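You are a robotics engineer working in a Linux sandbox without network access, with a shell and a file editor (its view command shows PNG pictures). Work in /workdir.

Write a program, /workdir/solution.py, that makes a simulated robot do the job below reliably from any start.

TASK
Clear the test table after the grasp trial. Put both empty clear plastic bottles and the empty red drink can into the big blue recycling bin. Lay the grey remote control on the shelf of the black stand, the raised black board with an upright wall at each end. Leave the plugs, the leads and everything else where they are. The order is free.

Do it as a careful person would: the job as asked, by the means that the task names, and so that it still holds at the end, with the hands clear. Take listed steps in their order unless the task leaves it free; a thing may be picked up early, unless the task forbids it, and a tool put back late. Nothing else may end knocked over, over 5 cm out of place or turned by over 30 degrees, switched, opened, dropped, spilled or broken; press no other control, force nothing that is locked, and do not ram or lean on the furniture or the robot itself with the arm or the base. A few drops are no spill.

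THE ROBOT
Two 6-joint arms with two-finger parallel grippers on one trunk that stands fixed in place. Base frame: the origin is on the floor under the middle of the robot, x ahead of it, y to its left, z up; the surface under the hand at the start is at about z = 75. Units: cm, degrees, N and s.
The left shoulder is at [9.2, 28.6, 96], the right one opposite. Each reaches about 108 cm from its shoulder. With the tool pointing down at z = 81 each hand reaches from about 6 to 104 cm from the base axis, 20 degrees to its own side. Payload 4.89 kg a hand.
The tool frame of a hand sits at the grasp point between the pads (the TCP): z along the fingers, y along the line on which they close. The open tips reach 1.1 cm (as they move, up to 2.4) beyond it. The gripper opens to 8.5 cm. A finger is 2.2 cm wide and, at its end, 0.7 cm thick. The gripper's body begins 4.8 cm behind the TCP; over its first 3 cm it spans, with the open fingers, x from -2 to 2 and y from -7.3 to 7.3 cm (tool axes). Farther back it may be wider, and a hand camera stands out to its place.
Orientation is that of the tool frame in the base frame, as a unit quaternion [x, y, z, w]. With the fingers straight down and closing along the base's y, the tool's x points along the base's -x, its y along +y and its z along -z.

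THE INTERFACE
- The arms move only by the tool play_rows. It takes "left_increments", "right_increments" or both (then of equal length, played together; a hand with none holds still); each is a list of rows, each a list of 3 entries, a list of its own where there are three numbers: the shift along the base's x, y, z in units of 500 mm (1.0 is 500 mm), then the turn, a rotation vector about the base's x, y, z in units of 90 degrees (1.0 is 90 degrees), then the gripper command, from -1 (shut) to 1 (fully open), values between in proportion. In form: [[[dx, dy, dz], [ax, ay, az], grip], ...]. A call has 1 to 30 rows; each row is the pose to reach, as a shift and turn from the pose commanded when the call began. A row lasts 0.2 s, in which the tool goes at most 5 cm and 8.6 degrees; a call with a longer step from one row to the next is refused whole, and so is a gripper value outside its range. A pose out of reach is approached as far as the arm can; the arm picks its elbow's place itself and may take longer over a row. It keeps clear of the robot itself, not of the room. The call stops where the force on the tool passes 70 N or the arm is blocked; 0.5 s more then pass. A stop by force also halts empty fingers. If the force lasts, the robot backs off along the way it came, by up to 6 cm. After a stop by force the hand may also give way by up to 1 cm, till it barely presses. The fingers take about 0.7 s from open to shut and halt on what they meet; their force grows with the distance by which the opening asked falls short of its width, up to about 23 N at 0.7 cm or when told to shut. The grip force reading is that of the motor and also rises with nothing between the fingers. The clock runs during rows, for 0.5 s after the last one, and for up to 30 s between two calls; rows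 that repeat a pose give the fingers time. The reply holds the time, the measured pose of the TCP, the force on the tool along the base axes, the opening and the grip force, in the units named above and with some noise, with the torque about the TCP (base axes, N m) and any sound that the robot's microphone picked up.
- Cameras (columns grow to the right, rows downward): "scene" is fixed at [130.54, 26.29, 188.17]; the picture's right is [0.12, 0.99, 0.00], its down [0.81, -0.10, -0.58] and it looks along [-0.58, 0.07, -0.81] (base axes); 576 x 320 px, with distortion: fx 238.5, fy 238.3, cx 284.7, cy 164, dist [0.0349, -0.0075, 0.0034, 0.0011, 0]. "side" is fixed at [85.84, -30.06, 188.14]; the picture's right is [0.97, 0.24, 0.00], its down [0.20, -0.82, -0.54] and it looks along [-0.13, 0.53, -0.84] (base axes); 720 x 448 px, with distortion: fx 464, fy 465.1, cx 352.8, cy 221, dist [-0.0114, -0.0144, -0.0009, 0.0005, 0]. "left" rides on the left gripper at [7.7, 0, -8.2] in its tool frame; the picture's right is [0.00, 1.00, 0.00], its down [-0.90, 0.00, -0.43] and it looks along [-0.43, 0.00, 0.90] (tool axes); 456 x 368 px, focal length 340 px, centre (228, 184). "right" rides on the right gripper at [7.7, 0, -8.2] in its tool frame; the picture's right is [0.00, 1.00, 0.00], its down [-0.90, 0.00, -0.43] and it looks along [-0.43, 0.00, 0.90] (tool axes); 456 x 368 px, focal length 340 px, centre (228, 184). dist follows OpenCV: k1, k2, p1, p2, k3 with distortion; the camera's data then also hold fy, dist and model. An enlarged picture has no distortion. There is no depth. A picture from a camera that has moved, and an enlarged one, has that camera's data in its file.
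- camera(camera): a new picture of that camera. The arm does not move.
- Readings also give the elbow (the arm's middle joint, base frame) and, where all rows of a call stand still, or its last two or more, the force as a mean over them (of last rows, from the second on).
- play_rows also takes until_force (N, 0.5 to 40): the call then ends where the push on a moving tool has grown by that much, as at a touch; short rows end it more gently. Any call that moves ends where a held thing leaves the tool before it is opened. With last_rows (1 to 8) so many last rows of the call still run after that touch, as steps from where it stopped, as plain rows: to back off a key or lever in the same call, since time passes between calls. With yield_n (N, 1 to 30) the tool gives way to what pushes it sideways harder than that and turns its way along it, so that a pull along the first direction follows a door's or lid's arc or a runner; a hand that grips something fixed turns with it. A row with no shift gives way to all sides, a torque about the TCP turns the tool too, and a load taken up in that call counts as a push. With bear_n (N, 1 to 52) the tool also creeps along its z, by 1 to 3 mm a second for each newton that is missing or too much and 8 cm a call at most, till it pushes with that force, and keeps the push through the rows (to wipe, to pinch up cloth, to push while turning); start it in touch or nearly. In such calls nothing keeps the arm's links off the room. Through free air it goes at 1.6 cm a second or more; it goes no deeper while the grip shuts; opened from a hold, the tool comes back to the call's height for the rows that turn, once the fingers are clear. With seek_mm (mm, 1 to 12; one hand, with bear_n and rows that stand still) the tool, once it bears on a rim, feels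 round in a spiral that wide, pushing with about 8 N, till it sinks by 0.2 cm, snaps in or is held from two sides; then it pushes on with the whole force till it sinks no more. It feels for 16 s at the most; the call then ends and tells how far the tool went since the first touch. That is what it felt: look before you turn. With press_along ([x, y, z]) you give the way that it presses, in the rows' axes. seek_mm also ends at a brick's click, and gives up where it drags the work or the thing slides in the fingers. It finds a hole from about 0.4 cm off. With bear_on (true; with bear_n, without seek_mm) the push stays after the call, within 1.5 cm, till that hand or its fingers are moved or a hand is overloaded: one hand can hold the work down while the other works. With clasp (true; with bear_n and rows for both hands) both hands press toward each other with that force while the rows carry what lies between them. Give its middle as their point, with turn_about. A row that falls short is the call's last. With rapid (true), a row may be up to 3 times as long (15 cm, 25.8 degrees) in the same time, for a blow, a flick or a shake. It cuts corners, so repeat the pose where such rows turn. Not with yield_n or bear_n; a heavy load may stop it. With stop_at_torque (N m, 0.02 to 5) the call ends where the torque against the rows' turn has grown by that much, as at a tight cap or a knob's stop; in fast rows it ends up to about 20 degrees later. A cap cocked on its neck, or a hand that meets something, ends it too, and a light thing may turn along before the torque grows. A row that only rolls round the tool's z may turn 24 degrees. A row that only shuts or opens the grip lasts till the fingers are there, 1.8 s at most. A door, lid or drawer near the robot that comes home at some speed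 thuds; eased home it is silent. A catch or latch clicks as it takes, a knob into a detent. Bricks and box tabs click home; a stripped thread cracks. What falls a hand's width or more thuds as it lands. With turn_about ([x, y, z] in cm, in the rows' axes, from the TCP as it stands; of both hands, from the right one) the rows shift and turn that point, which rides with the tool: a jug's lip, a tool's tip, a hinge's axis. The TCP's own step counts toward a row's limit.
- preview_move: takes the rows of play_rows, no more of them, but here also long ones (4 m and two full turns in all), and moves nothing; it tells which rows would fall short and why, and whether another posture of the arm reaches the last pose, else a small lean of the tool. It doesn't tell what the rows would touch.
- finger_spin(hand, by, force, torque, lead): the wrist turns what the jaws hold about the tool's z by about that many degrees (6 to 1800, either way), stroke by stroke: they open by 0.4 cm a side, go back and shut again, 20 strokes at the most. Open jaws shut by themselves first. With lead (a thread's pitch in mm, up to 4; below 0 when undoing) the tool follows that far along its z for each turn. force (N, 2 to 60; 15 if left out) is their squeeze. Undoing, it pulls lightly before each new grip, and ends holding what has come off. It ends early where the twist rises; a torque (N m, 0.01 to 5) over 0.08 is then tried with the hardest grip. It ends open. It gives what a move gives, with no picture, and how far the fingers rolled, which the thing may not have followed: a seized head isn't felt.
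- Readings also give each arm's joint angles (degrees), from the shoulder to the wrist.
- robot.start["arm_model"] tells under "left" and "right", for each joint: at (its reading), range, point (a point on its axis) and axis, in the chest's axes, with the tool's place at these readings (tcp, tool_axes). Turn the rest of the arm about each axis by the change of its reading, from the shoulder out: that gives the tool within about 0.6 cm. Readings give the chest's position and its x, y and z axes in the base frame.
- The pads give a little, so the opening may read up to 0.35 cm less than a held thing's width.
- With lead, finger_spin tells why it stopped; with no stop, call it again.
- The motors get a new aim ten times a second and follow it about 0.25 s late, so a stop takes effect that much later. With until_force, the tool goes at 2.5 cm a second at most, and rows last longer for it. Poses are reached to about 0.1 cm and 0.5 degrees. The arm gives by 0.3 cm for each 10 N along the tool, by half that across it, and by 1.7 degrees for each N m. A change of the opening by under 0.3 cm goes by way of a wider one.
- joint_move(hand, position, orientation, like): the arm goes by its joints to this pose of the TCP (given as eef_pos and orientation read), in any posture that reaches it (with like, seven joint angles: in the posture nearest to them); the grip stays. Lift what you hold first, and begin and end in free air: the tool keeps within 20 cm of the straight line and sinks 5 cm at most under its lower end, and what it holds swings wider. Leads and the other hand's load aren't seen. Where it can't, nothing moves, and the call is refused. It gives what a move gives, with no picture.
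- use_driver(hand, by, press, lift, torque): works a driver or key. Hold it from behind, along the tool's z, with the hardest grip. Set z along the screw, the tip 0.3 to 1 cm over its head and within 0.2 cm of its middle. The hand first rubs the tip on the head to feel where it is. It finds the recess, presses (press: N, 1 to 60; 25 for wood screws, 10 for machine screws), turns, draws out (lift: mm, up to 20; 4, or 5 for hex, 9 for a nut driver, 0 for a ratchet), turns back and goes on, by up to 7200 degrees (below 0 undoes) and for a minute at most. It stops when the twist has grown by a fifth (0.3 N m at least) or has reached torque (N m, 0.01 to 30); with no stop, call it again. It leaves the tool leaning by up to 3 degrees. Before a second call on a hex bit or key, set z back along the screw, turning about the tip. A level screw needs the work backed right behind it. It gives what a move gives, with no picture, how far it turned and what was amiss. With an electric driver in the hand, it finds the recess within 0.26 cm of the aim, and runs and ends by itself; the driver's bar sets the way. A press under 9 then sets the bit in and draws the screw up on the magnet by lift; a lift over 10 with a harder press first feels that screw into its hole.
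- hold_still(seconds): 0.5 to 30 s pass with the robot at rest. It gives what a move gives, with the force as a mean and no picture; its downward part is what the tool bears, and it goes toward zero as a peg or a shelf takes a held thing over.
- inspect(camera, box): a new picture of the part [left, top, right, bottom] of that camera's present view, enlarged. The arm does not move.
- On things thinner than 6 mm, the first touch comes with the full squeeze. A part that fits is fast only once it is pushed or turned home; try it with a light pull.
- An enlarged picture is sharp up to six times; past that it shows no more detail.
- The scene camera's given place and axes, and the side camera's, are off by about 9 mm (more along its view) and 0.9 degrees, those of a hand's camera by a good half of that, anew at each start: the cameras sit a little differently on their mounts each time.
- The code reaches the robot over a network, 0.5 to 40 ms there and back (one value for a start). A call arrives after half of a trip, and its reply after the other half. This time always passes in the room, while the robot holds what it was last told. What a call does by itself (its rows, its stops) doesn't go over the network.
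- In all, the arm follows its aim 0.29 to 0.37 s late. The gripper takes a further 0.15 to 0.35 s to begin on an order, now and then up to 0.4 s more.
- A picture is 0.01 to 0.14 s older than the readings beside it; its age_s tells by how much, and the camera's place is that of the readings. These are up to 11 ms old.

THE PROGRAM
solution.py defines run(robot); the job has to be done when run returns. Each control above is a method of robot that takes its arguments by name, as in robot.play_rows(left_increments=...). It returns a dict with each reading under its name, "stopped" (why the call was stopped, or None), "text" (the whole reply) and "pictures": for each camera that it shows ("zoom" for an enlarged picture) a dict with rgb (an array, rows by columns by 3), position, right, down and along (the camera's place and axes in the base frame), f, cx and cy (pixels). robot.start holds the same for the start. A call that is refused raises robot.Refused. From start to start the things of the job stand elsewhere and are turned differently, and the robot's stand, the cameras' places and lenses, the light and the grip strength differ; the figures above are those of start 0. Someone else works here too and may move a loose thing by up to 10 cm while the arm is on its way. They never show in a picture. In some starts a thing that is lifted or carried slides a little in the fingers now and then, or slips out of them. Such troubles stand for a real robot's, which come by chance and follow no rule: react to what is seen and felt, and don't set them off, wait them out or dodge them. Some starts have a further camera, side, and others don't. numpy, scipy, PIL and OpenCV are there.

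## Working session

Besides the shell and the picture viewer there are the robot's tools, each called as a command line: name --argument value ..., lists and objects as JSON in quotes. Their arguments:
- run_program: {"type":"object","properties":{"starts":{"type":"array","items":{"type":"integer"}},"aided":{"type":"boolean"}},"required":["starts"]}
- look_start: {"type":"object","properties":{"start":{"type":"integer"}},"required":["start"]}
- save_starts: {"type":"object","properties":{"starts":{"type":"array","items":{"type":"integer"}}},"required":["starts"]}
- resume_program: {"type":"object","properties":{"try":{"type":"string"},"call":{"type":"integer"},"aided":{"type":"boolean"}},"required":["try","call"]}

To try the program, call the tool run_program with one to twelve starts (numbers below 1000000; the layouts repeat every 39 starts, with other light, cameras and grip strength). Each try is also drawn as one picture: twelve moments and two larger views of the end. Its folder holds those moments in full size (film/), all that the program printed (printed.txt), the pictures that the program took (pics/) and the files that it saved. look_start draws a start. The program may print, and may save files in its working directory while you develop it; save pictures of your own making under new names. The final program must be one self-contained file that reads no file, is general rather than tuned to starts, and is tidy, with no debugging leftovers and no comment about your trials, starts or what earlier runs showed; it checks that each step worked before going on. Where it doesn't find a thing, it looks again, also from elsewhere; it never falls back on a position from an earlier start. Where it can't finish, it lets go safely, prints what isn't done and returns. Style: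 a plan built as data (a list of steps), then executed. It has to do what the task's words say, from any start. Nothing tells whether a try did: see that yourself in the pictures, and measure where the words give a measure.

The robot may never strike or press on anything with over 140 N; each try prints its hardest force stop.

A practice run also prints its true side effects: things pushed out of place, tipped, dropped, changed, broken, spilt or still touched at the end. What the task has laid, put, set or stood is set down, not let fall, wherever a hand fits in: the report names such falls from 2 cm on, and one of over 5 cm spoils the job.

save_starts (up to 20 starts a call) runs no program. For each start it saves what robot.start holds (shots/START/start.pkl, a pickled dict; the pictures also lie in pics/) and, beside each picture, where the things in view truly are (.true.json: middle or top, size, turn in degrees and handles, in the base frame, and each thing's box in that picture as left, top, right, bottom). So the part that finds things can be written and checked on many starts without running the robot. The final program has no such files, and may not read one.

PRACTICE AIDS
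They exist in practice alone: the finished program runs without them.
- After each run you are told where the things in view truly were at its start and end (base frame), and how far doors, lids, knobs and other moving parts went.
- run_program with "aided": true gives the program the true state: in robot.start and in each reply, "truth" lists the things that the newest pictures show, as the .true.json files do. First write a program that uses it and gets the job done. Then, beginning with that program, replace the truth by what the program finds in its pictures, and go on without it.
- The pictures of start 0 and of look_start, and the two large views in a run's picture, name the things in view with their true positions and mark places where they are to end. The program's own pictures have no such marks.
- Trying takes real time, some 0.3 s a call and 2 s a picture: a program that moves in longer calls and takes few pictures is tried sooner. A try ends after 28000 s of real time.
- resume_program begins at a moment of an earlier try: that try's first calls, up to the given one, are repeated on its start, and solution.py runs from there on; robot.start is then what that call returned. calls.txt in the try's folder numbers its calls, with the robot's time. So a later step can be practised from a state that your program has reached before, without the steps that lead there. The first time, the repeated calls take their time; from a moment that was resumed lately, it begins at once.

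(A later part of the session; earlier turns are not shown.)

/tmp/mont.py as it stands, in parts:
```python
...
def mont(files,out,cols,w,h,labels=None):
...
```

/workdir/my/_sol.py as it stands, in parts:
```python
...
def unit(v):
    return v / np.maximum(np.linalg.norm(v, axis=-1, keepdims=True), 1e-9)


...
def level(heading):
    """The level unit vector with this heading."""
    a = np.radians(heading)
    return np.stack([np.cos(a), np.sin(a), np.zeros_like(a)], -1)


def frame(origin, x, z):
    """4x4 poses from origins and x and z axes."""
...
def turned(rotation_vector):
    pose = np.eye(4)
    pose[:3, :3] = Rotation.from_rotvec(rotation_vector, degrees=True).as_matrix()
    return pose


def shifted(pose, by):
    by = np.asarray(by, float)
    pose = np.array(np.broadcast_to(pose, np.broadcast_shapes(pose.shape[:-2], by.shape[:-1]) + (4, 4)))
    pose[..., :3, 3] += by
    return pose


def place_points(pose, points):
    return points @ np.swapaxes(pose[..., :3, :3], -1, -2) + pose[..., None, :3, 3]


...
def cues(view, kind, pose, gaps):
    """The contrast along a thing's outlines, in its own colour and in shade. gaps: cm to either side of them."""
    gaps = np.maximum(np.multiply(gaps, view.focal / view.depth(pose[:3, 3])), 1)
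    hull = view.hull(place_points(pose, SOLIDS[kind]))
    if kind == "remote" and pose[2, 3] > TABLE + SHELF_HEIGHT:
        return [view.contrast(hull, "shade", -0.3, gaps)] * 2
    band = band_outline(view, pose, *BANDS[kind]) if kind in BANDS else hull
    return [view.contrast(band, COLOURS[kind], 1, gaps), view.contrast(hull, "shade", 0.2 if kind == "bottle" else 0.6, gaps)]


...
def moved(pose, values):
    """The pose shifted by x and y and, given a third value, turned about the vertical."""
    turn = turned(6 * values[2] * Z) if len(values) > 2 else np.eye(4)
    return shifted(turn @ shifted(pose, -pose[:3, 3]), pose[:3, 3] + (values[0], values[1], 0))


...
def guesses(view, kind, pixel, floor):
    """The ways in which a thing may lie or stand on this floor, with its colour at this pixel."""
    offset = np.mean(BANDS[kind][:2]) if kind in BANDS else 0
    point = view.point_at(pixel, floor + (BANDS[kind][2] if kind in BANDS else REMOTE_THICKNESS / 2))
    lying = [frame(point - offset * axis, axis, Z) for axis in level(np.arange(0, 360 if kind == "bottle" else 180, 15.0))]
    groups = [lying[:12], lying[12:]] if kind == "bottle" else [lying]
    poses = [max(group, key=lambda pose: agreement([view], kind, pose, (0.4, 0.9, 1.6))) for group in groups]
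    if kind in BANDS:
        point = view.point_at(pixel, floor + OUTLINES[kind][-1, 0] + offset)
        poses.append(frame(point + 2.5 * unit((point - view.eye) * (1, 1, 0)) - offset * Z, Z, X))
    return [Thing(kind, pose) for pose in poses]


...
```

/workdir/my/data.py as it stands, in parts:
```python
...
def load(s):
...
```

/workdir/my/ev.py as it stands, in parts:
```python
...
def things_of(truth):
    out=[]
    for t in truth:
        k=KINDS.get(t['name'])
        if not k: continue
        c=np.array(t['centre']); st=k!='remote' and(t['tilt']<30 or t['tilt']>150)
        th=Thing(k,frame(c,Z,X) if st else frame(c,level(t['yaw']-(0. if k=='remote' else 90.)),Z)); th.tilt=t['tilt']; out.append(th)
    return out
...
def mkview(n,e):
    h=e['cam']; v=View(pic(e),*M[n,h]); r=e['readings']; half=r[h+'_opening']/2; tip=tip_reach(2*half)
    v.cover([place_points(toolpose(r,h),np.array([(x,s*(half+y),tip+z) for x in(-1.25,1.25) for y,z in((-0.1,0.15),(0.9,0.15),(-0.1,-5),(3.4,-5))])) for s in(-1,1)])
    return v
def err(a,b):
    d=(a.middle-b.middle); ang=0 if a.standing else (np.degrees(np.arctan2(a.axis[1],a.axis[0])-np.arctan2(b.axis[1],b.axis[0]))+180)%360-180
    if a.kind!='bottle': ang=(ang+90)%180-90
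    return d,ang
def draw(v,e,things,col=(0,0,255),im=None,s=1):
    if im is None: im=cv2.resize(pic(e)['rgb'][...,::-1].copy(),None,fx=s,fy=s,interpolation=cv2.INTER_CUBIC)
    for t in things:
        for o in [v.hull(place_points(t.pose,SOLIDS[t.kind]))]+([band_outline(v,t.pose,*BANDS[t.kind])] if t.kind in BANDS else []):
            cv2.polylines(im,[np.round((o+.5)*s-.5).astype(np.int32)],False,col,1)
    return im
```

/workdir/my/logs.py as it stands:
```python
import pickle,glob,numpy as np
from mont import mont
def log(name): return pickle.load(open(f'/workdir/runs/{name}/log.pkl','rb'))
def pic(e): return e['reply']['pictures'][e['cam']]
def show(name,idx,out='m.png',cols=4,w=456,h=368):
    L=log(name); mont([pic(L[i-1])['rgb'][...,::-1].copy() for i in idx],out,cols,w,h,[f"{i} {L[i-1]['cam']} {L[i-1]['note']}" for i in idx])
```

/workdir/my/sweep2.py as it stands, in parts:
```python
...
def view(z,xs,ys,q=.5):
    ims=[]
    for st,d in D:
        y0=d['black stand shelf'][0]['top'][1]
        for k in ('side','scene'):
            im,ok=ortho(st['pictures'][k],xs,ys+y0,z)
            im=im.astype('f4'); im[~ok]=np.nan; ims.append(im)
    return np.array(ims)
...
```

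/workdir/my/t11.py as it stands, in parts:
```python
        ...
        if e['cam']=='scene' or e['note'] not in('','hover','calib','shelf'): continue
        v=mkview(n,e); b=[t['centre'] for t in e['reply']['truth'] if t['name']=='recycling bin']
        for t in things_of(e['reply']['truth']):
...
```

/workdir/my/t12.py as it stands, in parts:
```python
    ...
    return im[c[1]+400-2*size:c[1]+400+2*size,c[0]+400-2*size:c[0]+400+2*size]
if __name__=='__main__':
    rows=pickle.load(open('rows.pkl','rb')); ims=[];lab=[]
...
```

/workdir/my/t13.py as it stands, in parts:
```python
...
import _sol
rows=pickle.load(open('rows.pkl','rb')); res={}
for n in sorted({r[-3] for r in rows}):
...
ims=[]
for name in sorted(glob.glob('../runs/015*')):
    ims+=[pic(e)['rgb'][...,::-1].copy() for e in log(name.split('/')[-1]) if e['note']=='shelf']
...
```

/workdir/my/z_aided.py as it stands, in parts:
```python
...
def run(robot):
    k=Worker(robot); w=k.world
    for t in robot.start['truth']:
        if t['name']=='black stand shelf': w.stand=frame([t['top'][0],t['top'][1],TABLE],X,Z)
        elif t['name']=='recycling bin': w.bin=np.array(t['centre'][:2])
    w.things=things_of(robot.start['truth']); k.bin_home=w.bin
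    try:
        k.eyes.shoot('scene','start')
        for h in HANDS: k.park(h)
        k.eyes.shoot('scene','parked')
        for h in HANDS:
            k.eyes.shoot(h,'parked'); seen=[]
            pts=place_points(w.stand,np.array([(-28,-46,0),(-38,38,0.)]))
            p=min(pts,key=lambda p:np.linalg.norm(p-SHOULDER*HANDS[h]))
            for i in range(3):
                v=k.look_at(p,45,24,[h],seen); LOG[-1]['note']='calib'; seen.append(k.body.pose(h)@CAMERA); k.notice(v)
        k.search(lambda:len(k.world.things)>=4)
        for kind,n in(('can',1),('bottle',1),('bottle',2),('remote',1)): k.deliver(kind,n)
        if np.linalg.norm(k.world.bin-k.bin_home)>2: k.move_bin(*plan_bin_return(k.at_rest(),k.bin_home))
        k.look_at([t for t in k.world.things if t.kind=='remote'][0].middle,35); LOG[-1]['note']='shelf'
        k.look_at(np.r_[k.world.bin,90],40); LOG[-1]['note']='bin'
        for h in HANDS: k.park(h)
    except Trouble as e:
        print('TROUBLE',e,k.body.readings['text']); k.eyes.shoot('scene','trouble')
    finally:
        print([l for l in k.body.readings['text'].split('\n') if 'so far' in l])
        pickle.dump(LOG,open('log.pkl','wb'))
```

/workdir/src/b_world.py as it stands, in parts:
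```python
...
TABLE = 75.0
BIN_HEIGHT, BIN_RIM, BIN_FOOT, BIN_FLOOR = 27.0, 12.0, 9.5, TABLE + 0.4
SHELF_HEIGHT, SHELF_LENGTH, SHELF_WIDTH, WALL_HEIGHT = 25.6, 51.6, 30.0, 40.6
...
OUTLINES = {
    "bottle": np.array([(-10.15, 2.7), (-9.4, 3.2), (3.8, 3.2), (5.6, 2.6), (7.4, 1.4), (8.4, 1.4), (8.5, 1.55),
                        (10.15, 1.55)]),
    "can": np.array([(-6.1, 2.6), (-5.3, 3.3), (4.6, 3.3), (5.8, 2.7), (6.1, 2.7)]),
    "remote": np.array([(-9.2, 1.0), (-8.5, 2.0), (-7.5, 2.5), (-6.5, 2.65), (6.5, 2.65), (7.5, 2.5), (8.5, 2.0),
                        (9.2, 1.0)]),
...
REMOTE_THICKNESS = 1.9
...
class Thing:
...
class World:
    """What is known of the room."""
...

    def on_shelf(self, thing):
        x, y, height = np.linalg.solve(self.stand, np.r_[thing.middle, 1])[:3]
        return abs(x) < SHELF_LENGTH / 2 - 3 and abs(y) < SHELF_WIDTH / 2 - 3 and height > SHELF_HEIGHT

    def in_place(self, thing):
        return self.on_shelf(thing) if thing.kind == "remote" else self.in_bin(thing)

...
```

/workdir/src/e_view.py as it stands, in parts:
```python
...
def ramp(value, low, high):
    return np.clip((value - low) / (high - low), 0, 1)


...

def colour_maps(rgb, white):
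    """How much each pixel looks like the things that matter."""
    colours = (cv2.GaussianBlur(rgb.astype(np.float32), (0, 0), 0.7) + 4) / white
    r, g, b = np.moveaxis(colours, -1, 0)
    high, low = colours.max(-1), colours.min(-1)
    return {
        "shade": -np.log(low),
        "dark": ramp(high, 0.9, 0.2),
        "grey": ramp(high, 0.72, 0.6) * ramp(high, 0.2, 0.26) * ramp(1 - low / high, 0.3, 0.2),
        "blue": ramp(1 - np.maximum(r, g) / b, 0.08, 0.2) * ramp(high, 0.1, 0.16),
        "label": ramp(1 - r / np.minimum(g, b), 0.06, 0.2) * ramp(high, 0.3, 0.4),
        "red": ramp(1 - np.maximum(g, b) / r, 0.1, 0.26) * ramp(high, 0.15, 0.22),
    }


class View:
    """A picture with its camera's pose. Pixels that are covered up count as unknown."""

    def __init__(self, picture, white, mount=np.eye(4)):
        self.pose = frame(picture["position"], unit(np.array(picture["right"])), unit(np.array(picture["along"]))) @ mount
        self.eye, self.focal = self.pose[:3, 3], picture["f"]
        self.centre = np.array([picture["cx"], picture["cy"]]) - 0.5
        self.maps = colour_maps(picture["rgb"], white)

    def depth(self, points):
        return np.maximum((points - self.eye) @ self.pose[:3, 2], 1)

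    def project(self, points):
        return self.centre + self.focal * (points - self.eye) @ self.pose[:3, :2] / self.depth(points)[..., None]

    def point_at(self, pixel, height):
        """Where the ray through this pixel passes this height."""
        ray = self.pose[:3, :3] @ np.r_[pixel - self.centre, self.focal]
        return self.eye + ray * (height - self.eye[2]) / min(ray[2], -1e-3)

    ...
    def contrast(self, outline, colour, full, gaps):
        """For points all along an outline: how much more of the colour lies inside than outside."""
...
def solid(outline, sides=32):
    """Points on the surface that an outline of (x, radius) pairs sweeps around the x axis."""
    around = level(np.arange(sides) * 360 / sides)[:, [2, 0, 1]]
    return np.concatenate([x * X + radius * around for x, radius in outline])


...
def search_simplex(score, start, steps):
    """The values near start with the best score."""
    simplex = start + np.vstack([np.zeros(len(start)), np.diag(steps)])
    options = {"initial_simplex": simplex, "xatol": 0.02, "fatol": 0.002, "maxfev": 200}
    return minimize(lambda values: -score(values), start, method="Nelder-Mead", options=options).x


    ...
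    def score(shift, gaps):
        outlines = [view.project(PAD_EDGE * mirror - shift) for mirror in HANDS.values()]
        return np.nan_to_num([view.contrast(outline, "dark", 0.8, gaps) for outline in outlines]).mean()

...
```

View /workdir/my/m.png

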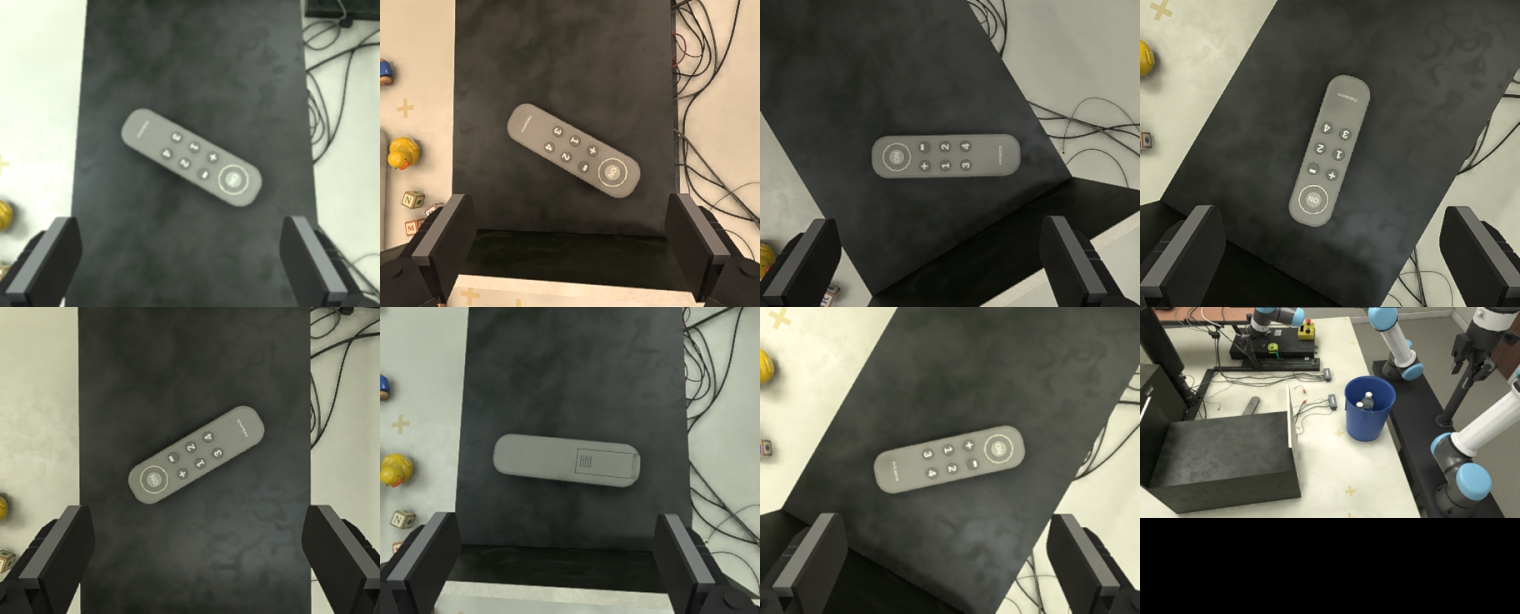

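```bash
cd /workdir; python - <<'E'
s=open('src/e_view.py').read()
a=s.index('def colour_maps'); b=s.index('class View')
s=s[:a]+'''def disc(size):
    return cv2.getStructuringElement(cv2.MORPH_ELLIPSE, [int(size) | 1] * 2)


def colour_maps(rgb, white, scale):
    """How much each pixel looks like the things that matter. scale: pixels in a cm."""
    colours = (cv2.GaussianBlur(rgb.astype(np.float32), (0, 0), 0.7) + 4) / white
    r, g, b = np.moveaxis(colours, -1, 0)
    high, low = colours.max(-1), colours.min(-1)
    plain, square = ramp(1 - low / high, 0.3, 0.2), np.ones([int(7.5 * scale) | 1] * 2, np.uint8)
    return {
        "shade": -np.log(low),
        "dark": ramp(high, 0.9, 0.2),
        "grey": plain * ramp(high / cv2.morphologyEx(high, cv2.MORPH_CLOSE, square), 0.86, 0.74) * ramp(high, 0.15, 0.22),
        "pale": plain * ramp(high / cv2.morphologyEx(high, cv2.MORPH_OPEN, square), 1.2, 1.5),
        "blue": ramp(1 - np.maximum(r, g) / b, 0.08, 0.2) * ramp(high, 0.1, 0.16),
        "label": ramp(1 - r / np.minimum(g, b), 0.06, 0.2) * ramp(high, 0.3, 0.4),
        "red": ramp(1 - np.maximum(g, b) / r, 0.08, 0.22) * ramp(high, 0.12, 0.18),
    }


'''+s[b:]
s=s.replace('''        self.maps = colour_maps(picture["rgb"], white)
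''','''        self.scale = self.focal / np.clip(self.depth(self.point_at(self.centre, TABLE + 3)), 25, 250)
        self.maps = colour_maps(picture["rgb"], white, self.scale)
''')
open('src/e_view.py','w').write(s)
E
cat > src/f_find.py <<'E'


# ---------------------------------------------------------------- finding things in pictures

SOLIDS = {
    "bottle": solid(OUTLINES["bottle"][:5], 24),
    "can": solid(OUTLINES["can"], 24),
    "remote": np.array([(x, side * y, z) for x, y in OUTLINES["remote"] for side in (-1, 1) for z in (-0.6, 0.75)]),
    "bin": solid([(0, BIN_FOOT), (BIN_HEIGHT - 0.8, BIN_RIM), (BIN_HEIGHT, BIN_RIM - 0.1)], 48),
}
# The coloured part of a wall, as (x, radius) pairs. The bottles' labels sit at two heights; a can may be either way up.
BANDS = {
    "bottle": np.array([[(-0.85, 3.15), (3.2, 3.15)], [(0.45, 3.15), (4.55, 3.15)]]),
    "can": np.array([[(-4.3, 3.2), (4.5, 3.2), (5.4, 2.8)], [(-5.4, 2.8), (-4.5, 3.2), (4.3, 3.2)]]),
}
COLOURS = {"bottle": "label", "can": "red", "remote": "grey", "bin": "blue"}
PATCH_AREAS = {"bottle": (3, 70), "can": (10, 200), "remote": (30, 300)}  # square cm
WIDE, NARROW = (0.4, 0.9, 1.6), (0.1, 0.25, 0.5)  # cm to either side of an outline at which colours are compared


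def band_outline(view, pose, band):
    """The outline of the visible side of a band."""
    _, y, z = (view.eye - pose[:3, 3]) @ pose[:3, :3]
    spread = np.arccos(min(band[:, 1].max() / np.hypot(y, z), 0.99))
    around = level(np.degrees(np.arctan2(z, y) + np.linspace(-spread, spread, 13)))[:, [2, 0, 1]]
    arcs = np.array([x * X + radius * around for x, radius in band])
    return view.project(place_points(pose, np.vstack([arcs[0], arcs[1:-1, -1], arcs[-1, ::-1], arcs[-2::-1, 0]])))


def cues(view, kind, band, pose, gaps):
    """The contrast along a thing's outlines, in its own colour and in shade."""
    gaps = np.maximum(np.multiply(gaps, view.focal / view.depth(pose[:3, 3])), 1)
    hull = view.hull(place_points(pose, SOLIDS[kind]))
    if kind == "remote" and pose[2, 3] > TABLE + SHELF_HEIGHT:
        return view.contrast(hull, "pale", 1, gaps), view.contrast(hull, "shade", -0.5, gaps)
    coloured = hull if band is None else band_outline(view, pose, band)
    return view.contrast(coloured, COLOURS[kind], 1, gaps), view.contrast(hull, "shade", 0.2 if kind == "bottle" else 0.5, gaps)


def agreement(views, kind, band, pose, gaps):
    return sum(np.nansum(cue) / cue.size for view in views for cue in cues(view, kind, band, pose, gaps))


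def moved(pose, values):
    """The pose shifted by x and y and, given a third value, turned about the vertical."""
    turn = turned(6 * values[2] * Z) if len(values) > 2 else np.eye(4)
    return shifted(turn @ shifted(pose, -pose[:3, 3]), pose[:3, 3] + (values[0], values[1], 0))


def slide(score, pose, free):
    """Slides (and, with three free values, turns) a pose to where score(pose, gaps) is best."""
    for gaps, step in ((WIDE, 0.8), (NARROW, 0.2)):
        pose = moved(pose, search_simplex(lambda values: score(moved(pose, values), gaps), np.zeros(free), [step] * free))
    return pose


@dataclass
class Sighting:
    """A thing's pose, and how much of its outlines in view is borne out in colour and in shade."""
    thing: Thing
    colour: float
    shade: float

    @property
    def quality(self):
        return (self.colour + self.shade) / 2


def fit(views, thing):
    """The best Sighting close to this pose of the thing."""
    sightings = []
    for band in BANDS.get(thing.kind, [None]):
        pose = slide(partial(agreement, views, thing.kind, band), thing.pose, 2 if thing.standing else 3)
        values = np.concatenate([cues(view, thing.kind, band, pose, (0.2, 0.5)) for view in views], 1)
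        counts = np.maximum(np.isfinite(values).sum((1, 2)), 0.6 * values[0, :2].size)  # a mostly hidden thing counts for less
        sightings.append(Sighting(Thing(thing.kind, pose), *np.nansum(values, (1, 2)) / counts))
    return max(sightings, key=lambda sighting: sighting.quality)


def patches(view, kind, colour):
    """The middles of the patches of this colour that are about as large as on a thing of this kind."""
    mask = (view.maps[colour] > 0.5).astype(np.uint8)
    mask = cv2.morphologyEx(mask, cv2.MORPH_CLOSE, disc(view.scale * (0.5 if kind == "remote" else 1.2)))
    if kind == "remote":
        mask = cv2.morphologyEx(mask, cv2.MORPH_OPEN, disc(view.scale * 1.8))  # parts it from the leads
    _, _, stats, middles = cv2.connectedComponentsWithStats(mask)
    for pixels, middle in zip(stats[1:, cv2.CC_STAT_AREA], middles[1:]):
        if PATCH_AREAS[kind][0] < pixels * (view.depth(view.point_at(middle, TABLE + 3)) / view.focal) ** 2 < PATCH_AREAS[kind][1]:
            yield middle


def guesses(view, kind, pixel, floor):
    """The ways in which a thing may lie or stand on this floor, with its colour at this pixel."""
    band = BANDS[kind].mean(0) if kind in BANDS else None
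    along, radius = (band[:, 0].mean(), OUTLINES[kind][:, 1].max()) if kind in BANDS else (0, REMOTE_THICKNESS / 2)
    point = view.point_at(pixel, floor + radius)
    poses = []
    for first in (0, 180) if kind == "bottle" else (0,):
        lying = [frame(point - along * axis, axis, Z) for axis in level(first + np.arange(0, 180, 15.0))]
        poses.append(max(lying, key=lambda pose: agreement([view], kind, band, pose, WIDE)))
    if kind in BANDS:
        point = view.point_at(pixel, floor + OUTLINES[kind][-1, 0] + along)
        poses.append(frame(point + 2.5 * unit((point - view.eye) * (1, 1, 0)) - along * Z, Z, X))
    return [Thing(kind, pose) for pose in poses]


def sight_things(view, world, kinds):
    """The best Sighting for each patch of colour that may be a thing on the table or on the shelf."""
    for kind in kinds:
        for floor in (TABLE, TABLE + SHELF_HEIGHT):
            for pixel in patches(view, kind, "pale" if kind == "remote" and floor > TABLE else COLOURS[kind]):
                over_shelf = world.over_shelf(view.point_at(pixel, TABLE + SHELF_HEIGHT + 1), 0)
                if over_shelf == (floor > TABLE) and world.on_table(view.point_at(pixel, floor + 3)):
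                    yield max((fit([view], guess) for guess in guesses(view, kind, pixel, floor)), key=lambda s: s.quality)
E
python - <<'E'
s=open('/workdir/src/b_world.py').read()
a=s.index('    def on_shelf'); b=s.index('    def in_place')
s=s[:a]+'''    def from_stand(self, point):
        return (point - self.stand[:3, 3]) @ self.stand[:3, :3]

    def on_table(self, point):
        x, y, _ = self.from_stand(point)
        return -84 < x < 40 and -128 < y < 90

    def over_shelf(self, point, border):
        x, y, _ = self.from_stand(point)
        return abs(x) < SHELF_LENGTH / 2 - border and abs(y) < SHELF_WIDTH / 2 - border

    def on_shelf(self, thing):
        return thing.middle[2] > TABLE + SHELF_HEIGHT and self.over_shelf(thing.middle, 3)

'''+s[b:]
open('/workdir/src/b_world.py','w').write(s)
E
cd my; export OMP_NUM_THREADS=1; sed -i 's/\[band_outline(v,t.pose,\*BANDS\[t.kind\])\]/[band_outline(v,t.pose,BANDS[t.kind][0])]/' ev.py
cat > t14.py <<'E'
from ev import *
from multiprocessing import Pool
def job(n):
    rows=[]; L=log(n); w=World(); t=[t for t in L[0]['reply']['truth'] if t['name']=='black stand shelf'][0]; w.stand=frame([*t['top'][:2],TABLE],X,Z)
    for i,e in enumerate(L):
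        if e['cam']=='scene' or e['note'] not in('','parked','calib','shelf','hover'): continue
        t0=time.time(); v=mkview(n,e); b=[t['centre'] for t in e['reply']['truth'] if t['name']=='recycling bin']
        T=[t for t in things_of(e['reply']['truth']) if not(b and np.linalg.norm(t.middle[:2]-b[0][:2])<9)]
        S=list(sight_things(v,w,('bottle','can','remote'))); dt=time.time()-t0
        for s in S:
            m=[t for t in T if t.kind==s.thing.kind and np.linalg.norm(t.middle-s.thing.middle)<7]
            if m:
                d,a=err(s.thing,m[0]); st='ok' if s.thing.standing==m[0].standing and abs(a)<20 and np.linalg.norm(d)<2.5 else 'wrong'
                rows.append(dict(st=st,k=m[0].kind+'LS'[int(m[0].standing)],d=np.linalg.norm(d[:2]),a=a,q=(s.colour,s.shade),n=n,i=i+1,note=e['note'],dep=v.depth(m[0].middle),u=v.project(m[0].middle),pose=s.thing.pose,dt=dt))
            else: rows.append(dict(st='false',k=s.thing.kind+'LS'[int(s.thing.standing)],q=(s.colour,s.shade),n=n,i=i+1,note=e['note'],pose=s.thing.pose,u=v.project(s.thing.middle)))
        for t in T:
            u=v.project(t.middle)
            if 100<u[0]<356 and 40<u[1]<330 and not any(s.thing.kind==t.kind and np.linalg.norm(t.middle-s.thing.middle)<7 for s in S):
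                rows.append(dict(st='miss',k=t.kind+'LS'[int(t.standing)],n=n,i=i+1,note=e['note'],u=u,pose=t.pose,q=(0,0)))
    return rows
def report(rows):
    for k in sorted({r['k'] for r in rows}):
        for st in('ok','wrong','false','miss'):
            for note in (('calib','','hover') if st=='ok' else (None,)):
                R=[r for r in rows if r['k']==k and r['st']==st and(note is None or {'parked':'calib','shelf':''}.get(r['note'],r['note'])==note)]
                if not R: continue
                Q=np.array([r['q'] for r in R]); q=Q.mean(1)
                if st=='ok': D=np.array([r['d'] for r in R]); print(f"{k:8s}ok {note:5s} n={len(R):3d} err {np.percentile(D,[50,90,100]).round(2)} ang {np.percentile([abs(r['a']) for r in R],[50,100]).round(1)} q {np.percentile(q,[0,10,50]).round(2)} col {np.percentile(Q[:,0],[0,10,50]).round(2)} sh {np.percentile(Q[:,1],[0,10,50]).round(2)}")
                else: print(f"{k:8s}{st} n={len(R)}",[(r['n'][9:],r['i'],r['note'][:1],*np.round(r['q'],2).tolist()) for r in sorted(R,key=lambda r:-sum(r['q']))[:5]])
if __name__=='__main__':
    rows=sum(Pool(2).map(job,[p.split('/')[-1] for p in sorted(glob.glob('../runs/015*'))]),[]); pickle.dump(rows,open('rows.pkl','wb'))
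    report(rows); print('time',np.percentile([r['dt'] for r in rows if 'dt' in r],[50,100]))
E
time python t14.py
```

```text
bottleL ok calib n= 70 err [0.35 1.35 1.62] ang [0.4 1.6] q [0.64 0.67 0.76] col [0.58 0.69 0.83] sh [0.47 0.58 0.71]
bottleL ok       n= 16 err [0.12 0.18 0.22] ang [0.3 1. ] q [0.71 0.72 0.77] col [0.86 0.87 0.89] sh [0.53 0.57 0.66]
bottleL ok hover n=  8 err [0.27 1.47 1.5 ] ang [0.6 1.5] q [0.64 0.66 0.68] col [0.69 0.69 0.75] sh [0.53 0.58 0.64]
bottleL wrong n=21 [('33', 29, 'h', 0.73, 0.44), ('1', 21, 'h', 0.76, 0.37), ('4', 21, 'h', 0.76, 0.36), ('1', 20, '', 0.75, 0.33), ('15', 20, '', 0.71, 0.36)]
bottleL false n=74 [('4', 3, 'p', 0.34, 0.8), ('1', 3, 'p', 0.31, 0.8), ('15', 10, 'c', 0.17, 0.84), ('21', 13, 'h', 0.26, 0.74), ('7', 6, 'c', 0.18, 0.83)]
bottleL miss n=4 [('1', 37, 'h', 0, 0), ('21', 7, 'p', 0, 0), ('33', 45, 'h', 0, 0), ('7', 53, 'h', 0, 0)]
bottleS ok       n= 12 err [0.13 0.17 0.39] ang [0. 0.] q [0.62 0.63 0.69] col [0.41 0.52 0.63] sh [0.62 0.64 0.74]
bottleS ok hover n=  1 err [0.25 0.25 0.25] ang [0. 0.] q [0.53 0.53 0.53] col [0.24 0.24 0.24] sh [0.82 0.82 0.82]
bottleS false n=28 [('21', 7, 'p', 0.36, 0.92), ('0', 9, 'c', 0.16, 0.57), ('1', 4, 'c', 0.12, 0.58), ('15', 4, 'c', 0.13, 0.57), ('15', 3, 'p', 0.34, 0.34)]
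bottleS miss n=11 [('0', 29, 'h', 0, 0), ('1', 29, 'h', 0, 0), ('15', 29, 'h', 0, 0), ('21', 29, 'h', 0, 0), ('21', 45, 'h', 0, 0)]
canL    ok       n=  6 err [1.17 1.26 1.29] ang [0.9 1.9] q [0.62 0.63 0.69] col [0.78 0.79 0.86] sh [0.44 0.46 0.52]
canL    ok hover n=  3 err [1.02 1.16 1.2 ] ang [0.2 1.4] q [0.67 0.67 0.67] col [0.78 0.78 0.8 ] sh [0.5  0.51 0.53]
canL    false n=84 [('0', 3, 'p', 0.39, 0.6), ('21', 4, 'c', 0.45, 0.51), ('15', 6, 'c', 0.34, 0.6), ('4', 6, 'c', 0.33, 0.59), ('15', 3, 'p', 0.41, 0.5)]
canS    ok calib n= 13 err [0.56 1.44 2.33] ang [0. 0.] q [0.23 0.31 0.49] col [0.05 0.36 0.57] sh [0.07 0.12 0.42]
canS    ok       n= 21 err [0.2  0.6  1.28] ang [0. 0.] q [0.39 0.5  0.57] col [0.32 0.59 0.76] sh [0.31 0.36 0.38]
canS    ok hover n= 11 err [0.56 1.47 1.49] ang [0. 0.] q [0.29 0.34 0.5 ] col [0.14 0.46 0.69] sh [0.07 0.12 0.44]
canS    wrong n=3 [('1', 6, 'c', 0.69, 0.76), ('15', 6, 'c', 0.56, 0.63), ('4', 6, 'c', 0.3, 0.67)]
canS    false n=47 [('1', 4, 'c', 0.43, 0.59), ('4', 4, 'c', 0.42, 0.59), ('33', 4, 'c', 0.44, 0.57), ('9', 6, 'c', 0.39, 0.61), ('4', 71, 's', 0.33, 0.67)]
canS    miss n=2 [('4', 3, 'p', 0, 0), ('9', 48, '', 0, 0)]
remoteL ok calib n= 27 err [0.81 1.29 1.49] ang [0.6 5.9] q [0.47 0.65 0.8 ] col [0.49 0.55 0.71] sh [0.4  0.65 0.87]
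remoteL ok       n= 41 err [0.15 0.35 0.96] ang [0.3 2. ] q [0.47 0.51 0.58] col [0.3  0.41 0.53] sh [0.45 0.52 0.62]
remoteL ok hover n=  8 err [0.18 0.51 1.13] ang [0.3 0.4] q [0.57 0.58 0.65] col [0.47 0.49 0.62] sh [0.6  0.6  0.74]
remoteL wrong n=4 [('33', 3, 'p', 0.58, 0.57), ('21', 58, 'h', 0.36, 0.35), ('21', 8, 'c', 0.39, 0.28), ('9', 97, 'h', 0.24, 0.26)]
remoteL false n=371 [('21', 7, 'p', 0.47, 0.95), ('1', 9, 'c', 0.61, 0.63), ('4', 59, '', 0.41, 0.8), ('0', 9, 'c', 0.49, 0.7), ('7', 3, 'p', 0.52, 0.64)]
remoteL miss n=6 [('1', 10, 'c', 0, 0), ('15', 70, 's', 0, 0), ('4', 62, 'h', 0, 0), ('4', 65, 'h', 0, 0), ('4', 71, 's', 0, 0)]
time [0.92489052 3.23914123]
real	1m47.098s
user	3m8.565s
sys	0m0.662s
```

```bash
cd /workdir/my; export OMP_NUM_THREADS=1; cat > t15.py <<'E'
from ev import *
def tiles(R,size=120,out='m.png',cols=6,w=300):
    ims=[];lab=[];cache={}
    for r in R:
        if r['n'] not in cache: cache[r['n']]=log(r['n'])
        e=cache[r['n']][r['i']-1]; v=mkview(r['n'],e); t=Thing(r['k'][:-1],r['pose'])
        im=draw(v,e,[t],s=2); c=np.clip(v.project(t.middle)*2,0,(900,730)).astype(int); im=cv2.copyMakeBorder(im,500,500,500,500,0); z=int(np.clip(2*14*v.focal/v.depth(t.middle),90,400))
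        ims.append(im[c[1]+500-z:c[1]+500+z,c[0]+500-z:c[0]+500+z]); lab.append(f"{r['n'][9:]} {r['i']} {r['st'][0]} {r['k']} "+' '.join(f'{100*x:.0f}' for x in r['q']))
    mont(ims,out,cols,w,w,lab)
def top(rows,k,st,n,sign=-1): return sorted([r for r in rows if r['k'].startswith(k) and r['st']==st],key=lambda r:sign*sum(r['q']))[:n]
if __name__=='__main__':
    rows=pickle.load(open('rows.pkl','rb'))
    tiles(top(rows,'bottle','wrong',4)+top(rows,'bottle','false',4)+top(rows,'can','false',4)+top(rows,'can','wrong',2)+top(rows,'remote','false',7)+top(rows,'remote','miss',6)[:2]+top(rows,'remote','miss',6)[-1:])
E
python t15.py
```

```text
(no output)
```

View /workdir/my/m.png

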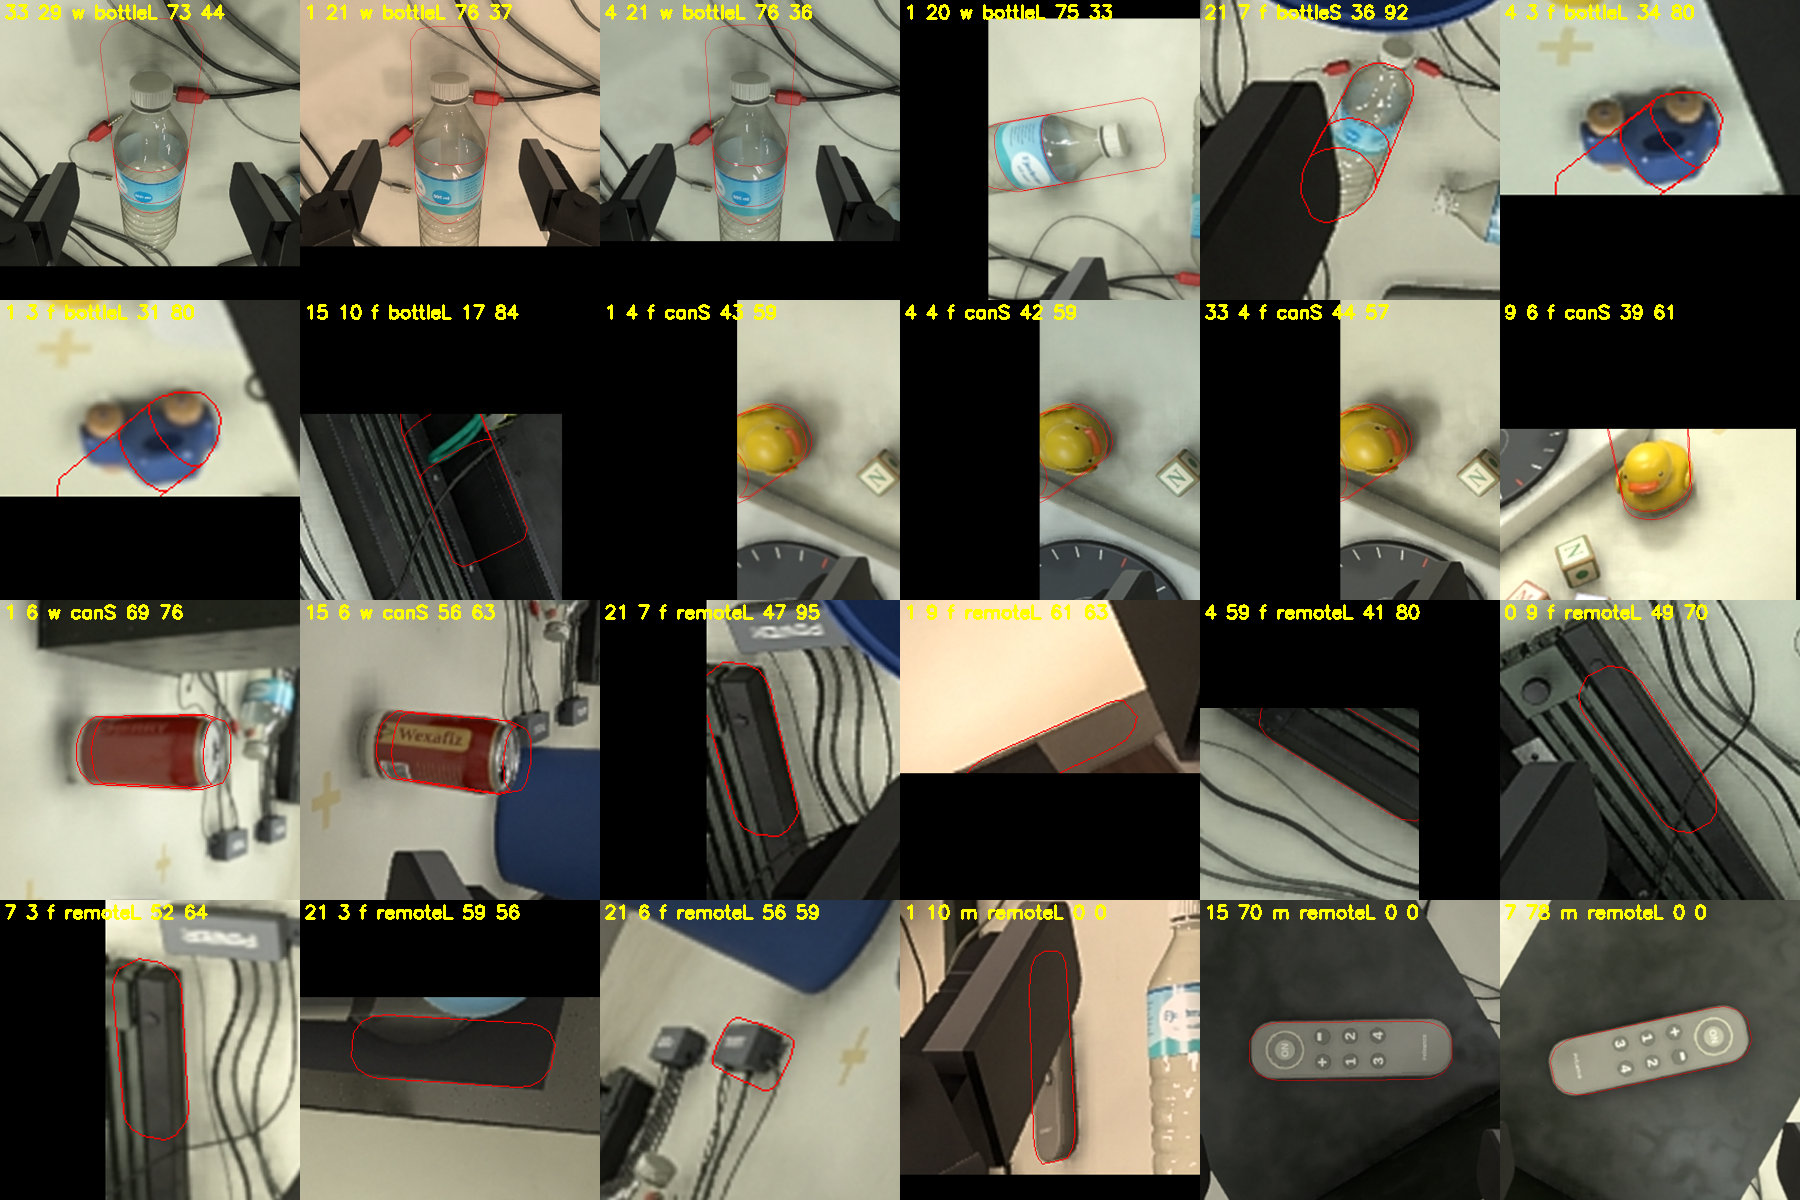

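```bash
cd /workdir; python - <<'E'
s=open('src/e_view.py').read()
a=s.index('    plain, square'); b=s.index('class View')
s=s[:a]+'''    plain = ramp(1 - low / high, 0.3, 0.2)
    lit = cv2.morphologyEx(high, cv2.MORPH_CLOSE, np.ones([int(7.5 * scale)] * 2, np.uint8))
    unlit = cv2.morphologyEx(high, cv2.MORPH_OPEN, np.ones([int(12 * scale)] * 2, np.uint8))
    return {
        "shade": -np.log(low),
        "dark": ramp(high, 0.9, 0.2),
        "grey": plain * ramp(high / lit, 0.86, 0.74) * ramp(high, 0.25, 0.33),
        "pale": plain * ramp(high / unlit, 1.3, 1.7),
        "blue": ramp(1 - np.maximum(r, g) / b, 0.08, 0.2) * ramp(high, 0.1, 0.16),
        "label": ramp(1 - r / np.minimum(g, b), 0.06, 0.2) * ramp(g / b, 0.6, 0.72) * ramp(high, 0.3, 0.4),
        "red": ramp(1 - np.maximum(g, b) / r, 0.06, 0.2) * ramp((g - b) / (r - b + 0.01), 0.55, 0.4) * ramp(high, 0.12, 0.18),
    }


'''+s[b:]
s=s.replace('25, 250)','15, 250)').replace('[int(7.5 * scale)]','[int(7.5 * scale) | 1]').replace('[int(12 * scale)]','[int(12 * scale) | 1]').replace('(r - b + 0.01)','np.maximum(r - b, 0.01)')
open('src/e_view.py','w').write(s)
s=open('src/f_find.py').read()
s=s.replace('''    return view.contrast(coloured, COLOURS[kind], 1, gaps), view.contrast(hull, "shade", 0.2 if kind == "bottle" else 0.5, gaps)
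''','''    shade = view.contrast(hull, "shade", 0.2 if kind in BANDS else 0.35, gaps)
    return view.contrast(coloured, COLOURS[kind], 1, gaps), np.abs(shade) if kind == "can" else shade
''')
a=s.index('@dataclass\nclass Sighting'); b=s.index('def patches')
s=s[:a]+'''@dataclass
class Sighting:
    thing: Thing
    colour: float  # how much of the outlines in view is borne out in colour
    shade: float   # and in shade
    weak: float
    seen: float    # the share of them that is in view

    @property
    def quality(self):
        return (self.colour + self.shade) / 2


def fit(views, thing):
    """The best Sighting close to this pose of the thing."""
    sightings = []
    for band in BANDS.get(thing.kind, [None]):
        pose = slide(partial(agreement, views, thing.kind, band), thing.pose, 2 if thing.standing else 3)
        values = np.concatenate([cues(view, thing.kind, band, pose, (0.25, 0.6)) for view in views], 1)
        seen = np.isfinite(values).mean((1, 2))
        ring = np.nan_to_num(values[0]).mean(0)
        weak = np.convolve(np.r_[ring, ring[:39]], np.ones(40) / 40, "valid").min()
        sightings.append(Sighting(Thing(thing.kind, pose), *np.nan_to_num(values).mean((1, 2)) / np.maximum(seen, 0.5), weak, seen.mean()))
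    return max(sightings, key=lambda sighting: sighting.quality)


'''+s[b:]
s=s.replace('def patches(view, kind, colour):','def patches(view, kind, floor):').replace('''    mask = (view.maps[colour] > 0.5)''','''    mask = (view.maps["pale" if kind == "remote" and floor > TABLE else COLOURS[kind]] > 0.5)''').replace('view.point_at(middle, TABLE + 3)','view.point_at(middle, floor + 3)').replace('patches(view, kind, "pale" if kind == "remote" and floor > TABLE else COLOURS[kind])','patches(view, kind, floor)')
open('src/f_find.py','w').write(s)
s=open('my/t14.py').read()
s=s.replace('q=(s.colour,s.shade)','q=(s.colour,s.shade,s.weak,s.seen)').replace('q=(0,0)','q=(0,0,0,1)').replace("('','parked','calib','shelf','hover')","('','parked','calib','shelf')").replace("q=Q.mean(1)","q=Q[:,:2].mean(1)").replace("-sum(r['q'])","-sum(r['q'][:2])").replace("if r['k']==k and","if r['q'][3]>0.85 and r['k']==k and").replace('''sh {np.percentile(Q[:,1],[0,10,50]).round(2)}''','''sh {np.percentile(Q[:,1],[0,10,50]).round(2)} weak {np.percentile(Q[:,2],[0,10,50]).round(2)}''').replace("*np.round(r['q'],2)","*np.round(r['q'][:3],2)")
open('my/t14.py','w').write(s)
E
cd my; export OMP_NUM_THREADS=1; python t14.py
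```

```text
bottleL ok calib n= 57 err [0.32 1.05 1.5 ] ang [0.5 1.4] q [0.65 0.67 0.77] col [0.59 0.68 0.8 ] sh [0.52 0.61 0.73] weak [0.13 0.25 0.55]
bottleL ok       n= 16 err [0.12 0.19 0.22] ang [0.3 1. ] q [0.7  0.71 0.77] col [0.85 0.86 0.88] sh [0.52 0.56 0.66] weak [0.47 0.48 0.57]
bottleL wrong n=7 [('1', 20, '', 0.74, 0.36, 0.39), ('7', 5, 'c', 0.78, 0.3, 0.54), ('9', 9, 'c', 0.77, 0.28, 0.55), ('0', 10, 'c', 0.68, 0.26, 0.31), ('7', 10, 'c', 0.42, 0.27, -0.09)]
bottleL false n=35 [('1', 3, 'p', 0.06, 0.73, -0.0), ('21', 10, 'c', 0.05, 0.68, -0.03), ('4', 9, 'c', 0.05, 0.67, -0.02), ('1', 6, 'c', 0.32, 0.39, -0.01), ('33', 10, 'c', 0.22, 0.48, -0.01)]
bottleL miss n=1 [('21', 7, 'p', 0, 0, 0)]
bottleS ok       n= 12 err [0.13 0.17 0.39] ang [0. 0.] q [0.62 0.63 0.7 ] col [0.39 0.5  0.65] sh [0.64 0.64 0.75] weak [0.03 0.04 0.24]
bottleS false n=12 [('0', 9, 'c', 0.18, 0.58, -0.03), ('7', 9, 'c', 0.13, 0.57, -0.06), ('4', 3, 'p', 0.04, 0.64, -0.07), ('9', 54, '', 0.08, 0.5, -0.04), ('21', 6, 'c', -0.03, 0.54, -0.1)]
canL    ok       n=  5 err [0.14 0.17 0.17] ang [0.7 1.2] q [0.83 0.84 0.9 ] col [0.77 0.78 0.94] sh [0.82 0.83 0.89] weak [0.16 0.2  0.82]
canL    false n=33 [('33', 10, 'c', 0.35, 0.88, 0.08), ('7', 10, 'c', 0.24, 0.84, 0.06), ('15', 6, 'c', 0.2, 0.88, 0.03), ('0', 10, 'c', 0.27, 0.81, 0.03), ('21', 4, 'c', 0.26, 0.81, 0.05)]
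canS    ok calib n= 13 err [0.57 1.11 1.74] ang [0. 0.] q [0.51 0.64 0.74] col [0.37 0.59 0.7 ] sh [0.65 0.68 0.8 ] weak [0.15 0.17 0.37]
canS    ok       n= 21 err [0.19 0.31 0.54] ang [0. 0.] q [0.58 0.73 0.82] col [0.43 0.63 0.81] sh [0.74 0.81 0.84] weak [0.08 0.27 0.51]
canS    false n=17 [('7', 9, 'c', 0.24, 0.8, 0.11), ('0', 9, 'c', 0.27, 0.76, 0.06), ('33', 4, 'c', 0.15, 0.7, 0.0), ('15', 4, 'c', 0.14, 0.7, -0.0), ('33', 6, 'c', 0.14, 0.68, -0.0)]
canS    miss n=2 [('4', 3, 'p', 0, 0, 0), ('9', 48, '', 0, 0, 0)]
remoteL ok calib n= 17 err [0.54 1.37 1.5 ] ang [0.5 1.4] q [0.58 0.73 0.89] col [0.21 0.49 0.8 ] sh [0.89 0.94 0.97] weak [-0.69 -0.07  0.46]
remoteL ok       n= 38 err [0.14 0.25 0.4 ] ang [0.3 1.1] q [0.59 0.64 0.72] col [0.4  0.45 0.59] sh [0.69 0.77 0.86] weak [-0.11 -0.01  0.18]
remoteL false n=161 [('9', 5, 'c', 0.75, 0.6, 0.52), ('21', 6, 'c', 0.55, 0.75, 0.17), ('9', 3, 'p', 0.46, 0.65, 0.13), ('9', 6, 'c', 0.58, 0.5, 0.21), ('0', 5, 'c', 0.49, 0.55, 0.02)]
remoteL miss n=1 [('1', 10, 'c', 0, 0, 0)]
time [1.35650718 6.3931098 ]
```

```bash
cd /workdir/my; export OMP_NUM_THREADS=1; python -c "
from t15 import *
rows=[r for r in pickle.load(open('rows.pkl','rb')) if r['q'][3]>0.85]
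tiles(top(rows,'bottle','wrong',5)+top(rows,'can','miss',2)+top(rows,'canS','ok',2,1)+top(rows,'remote','false',6)+top(rows,'remote','ok',3,1))"
```

```text
(no output)
```

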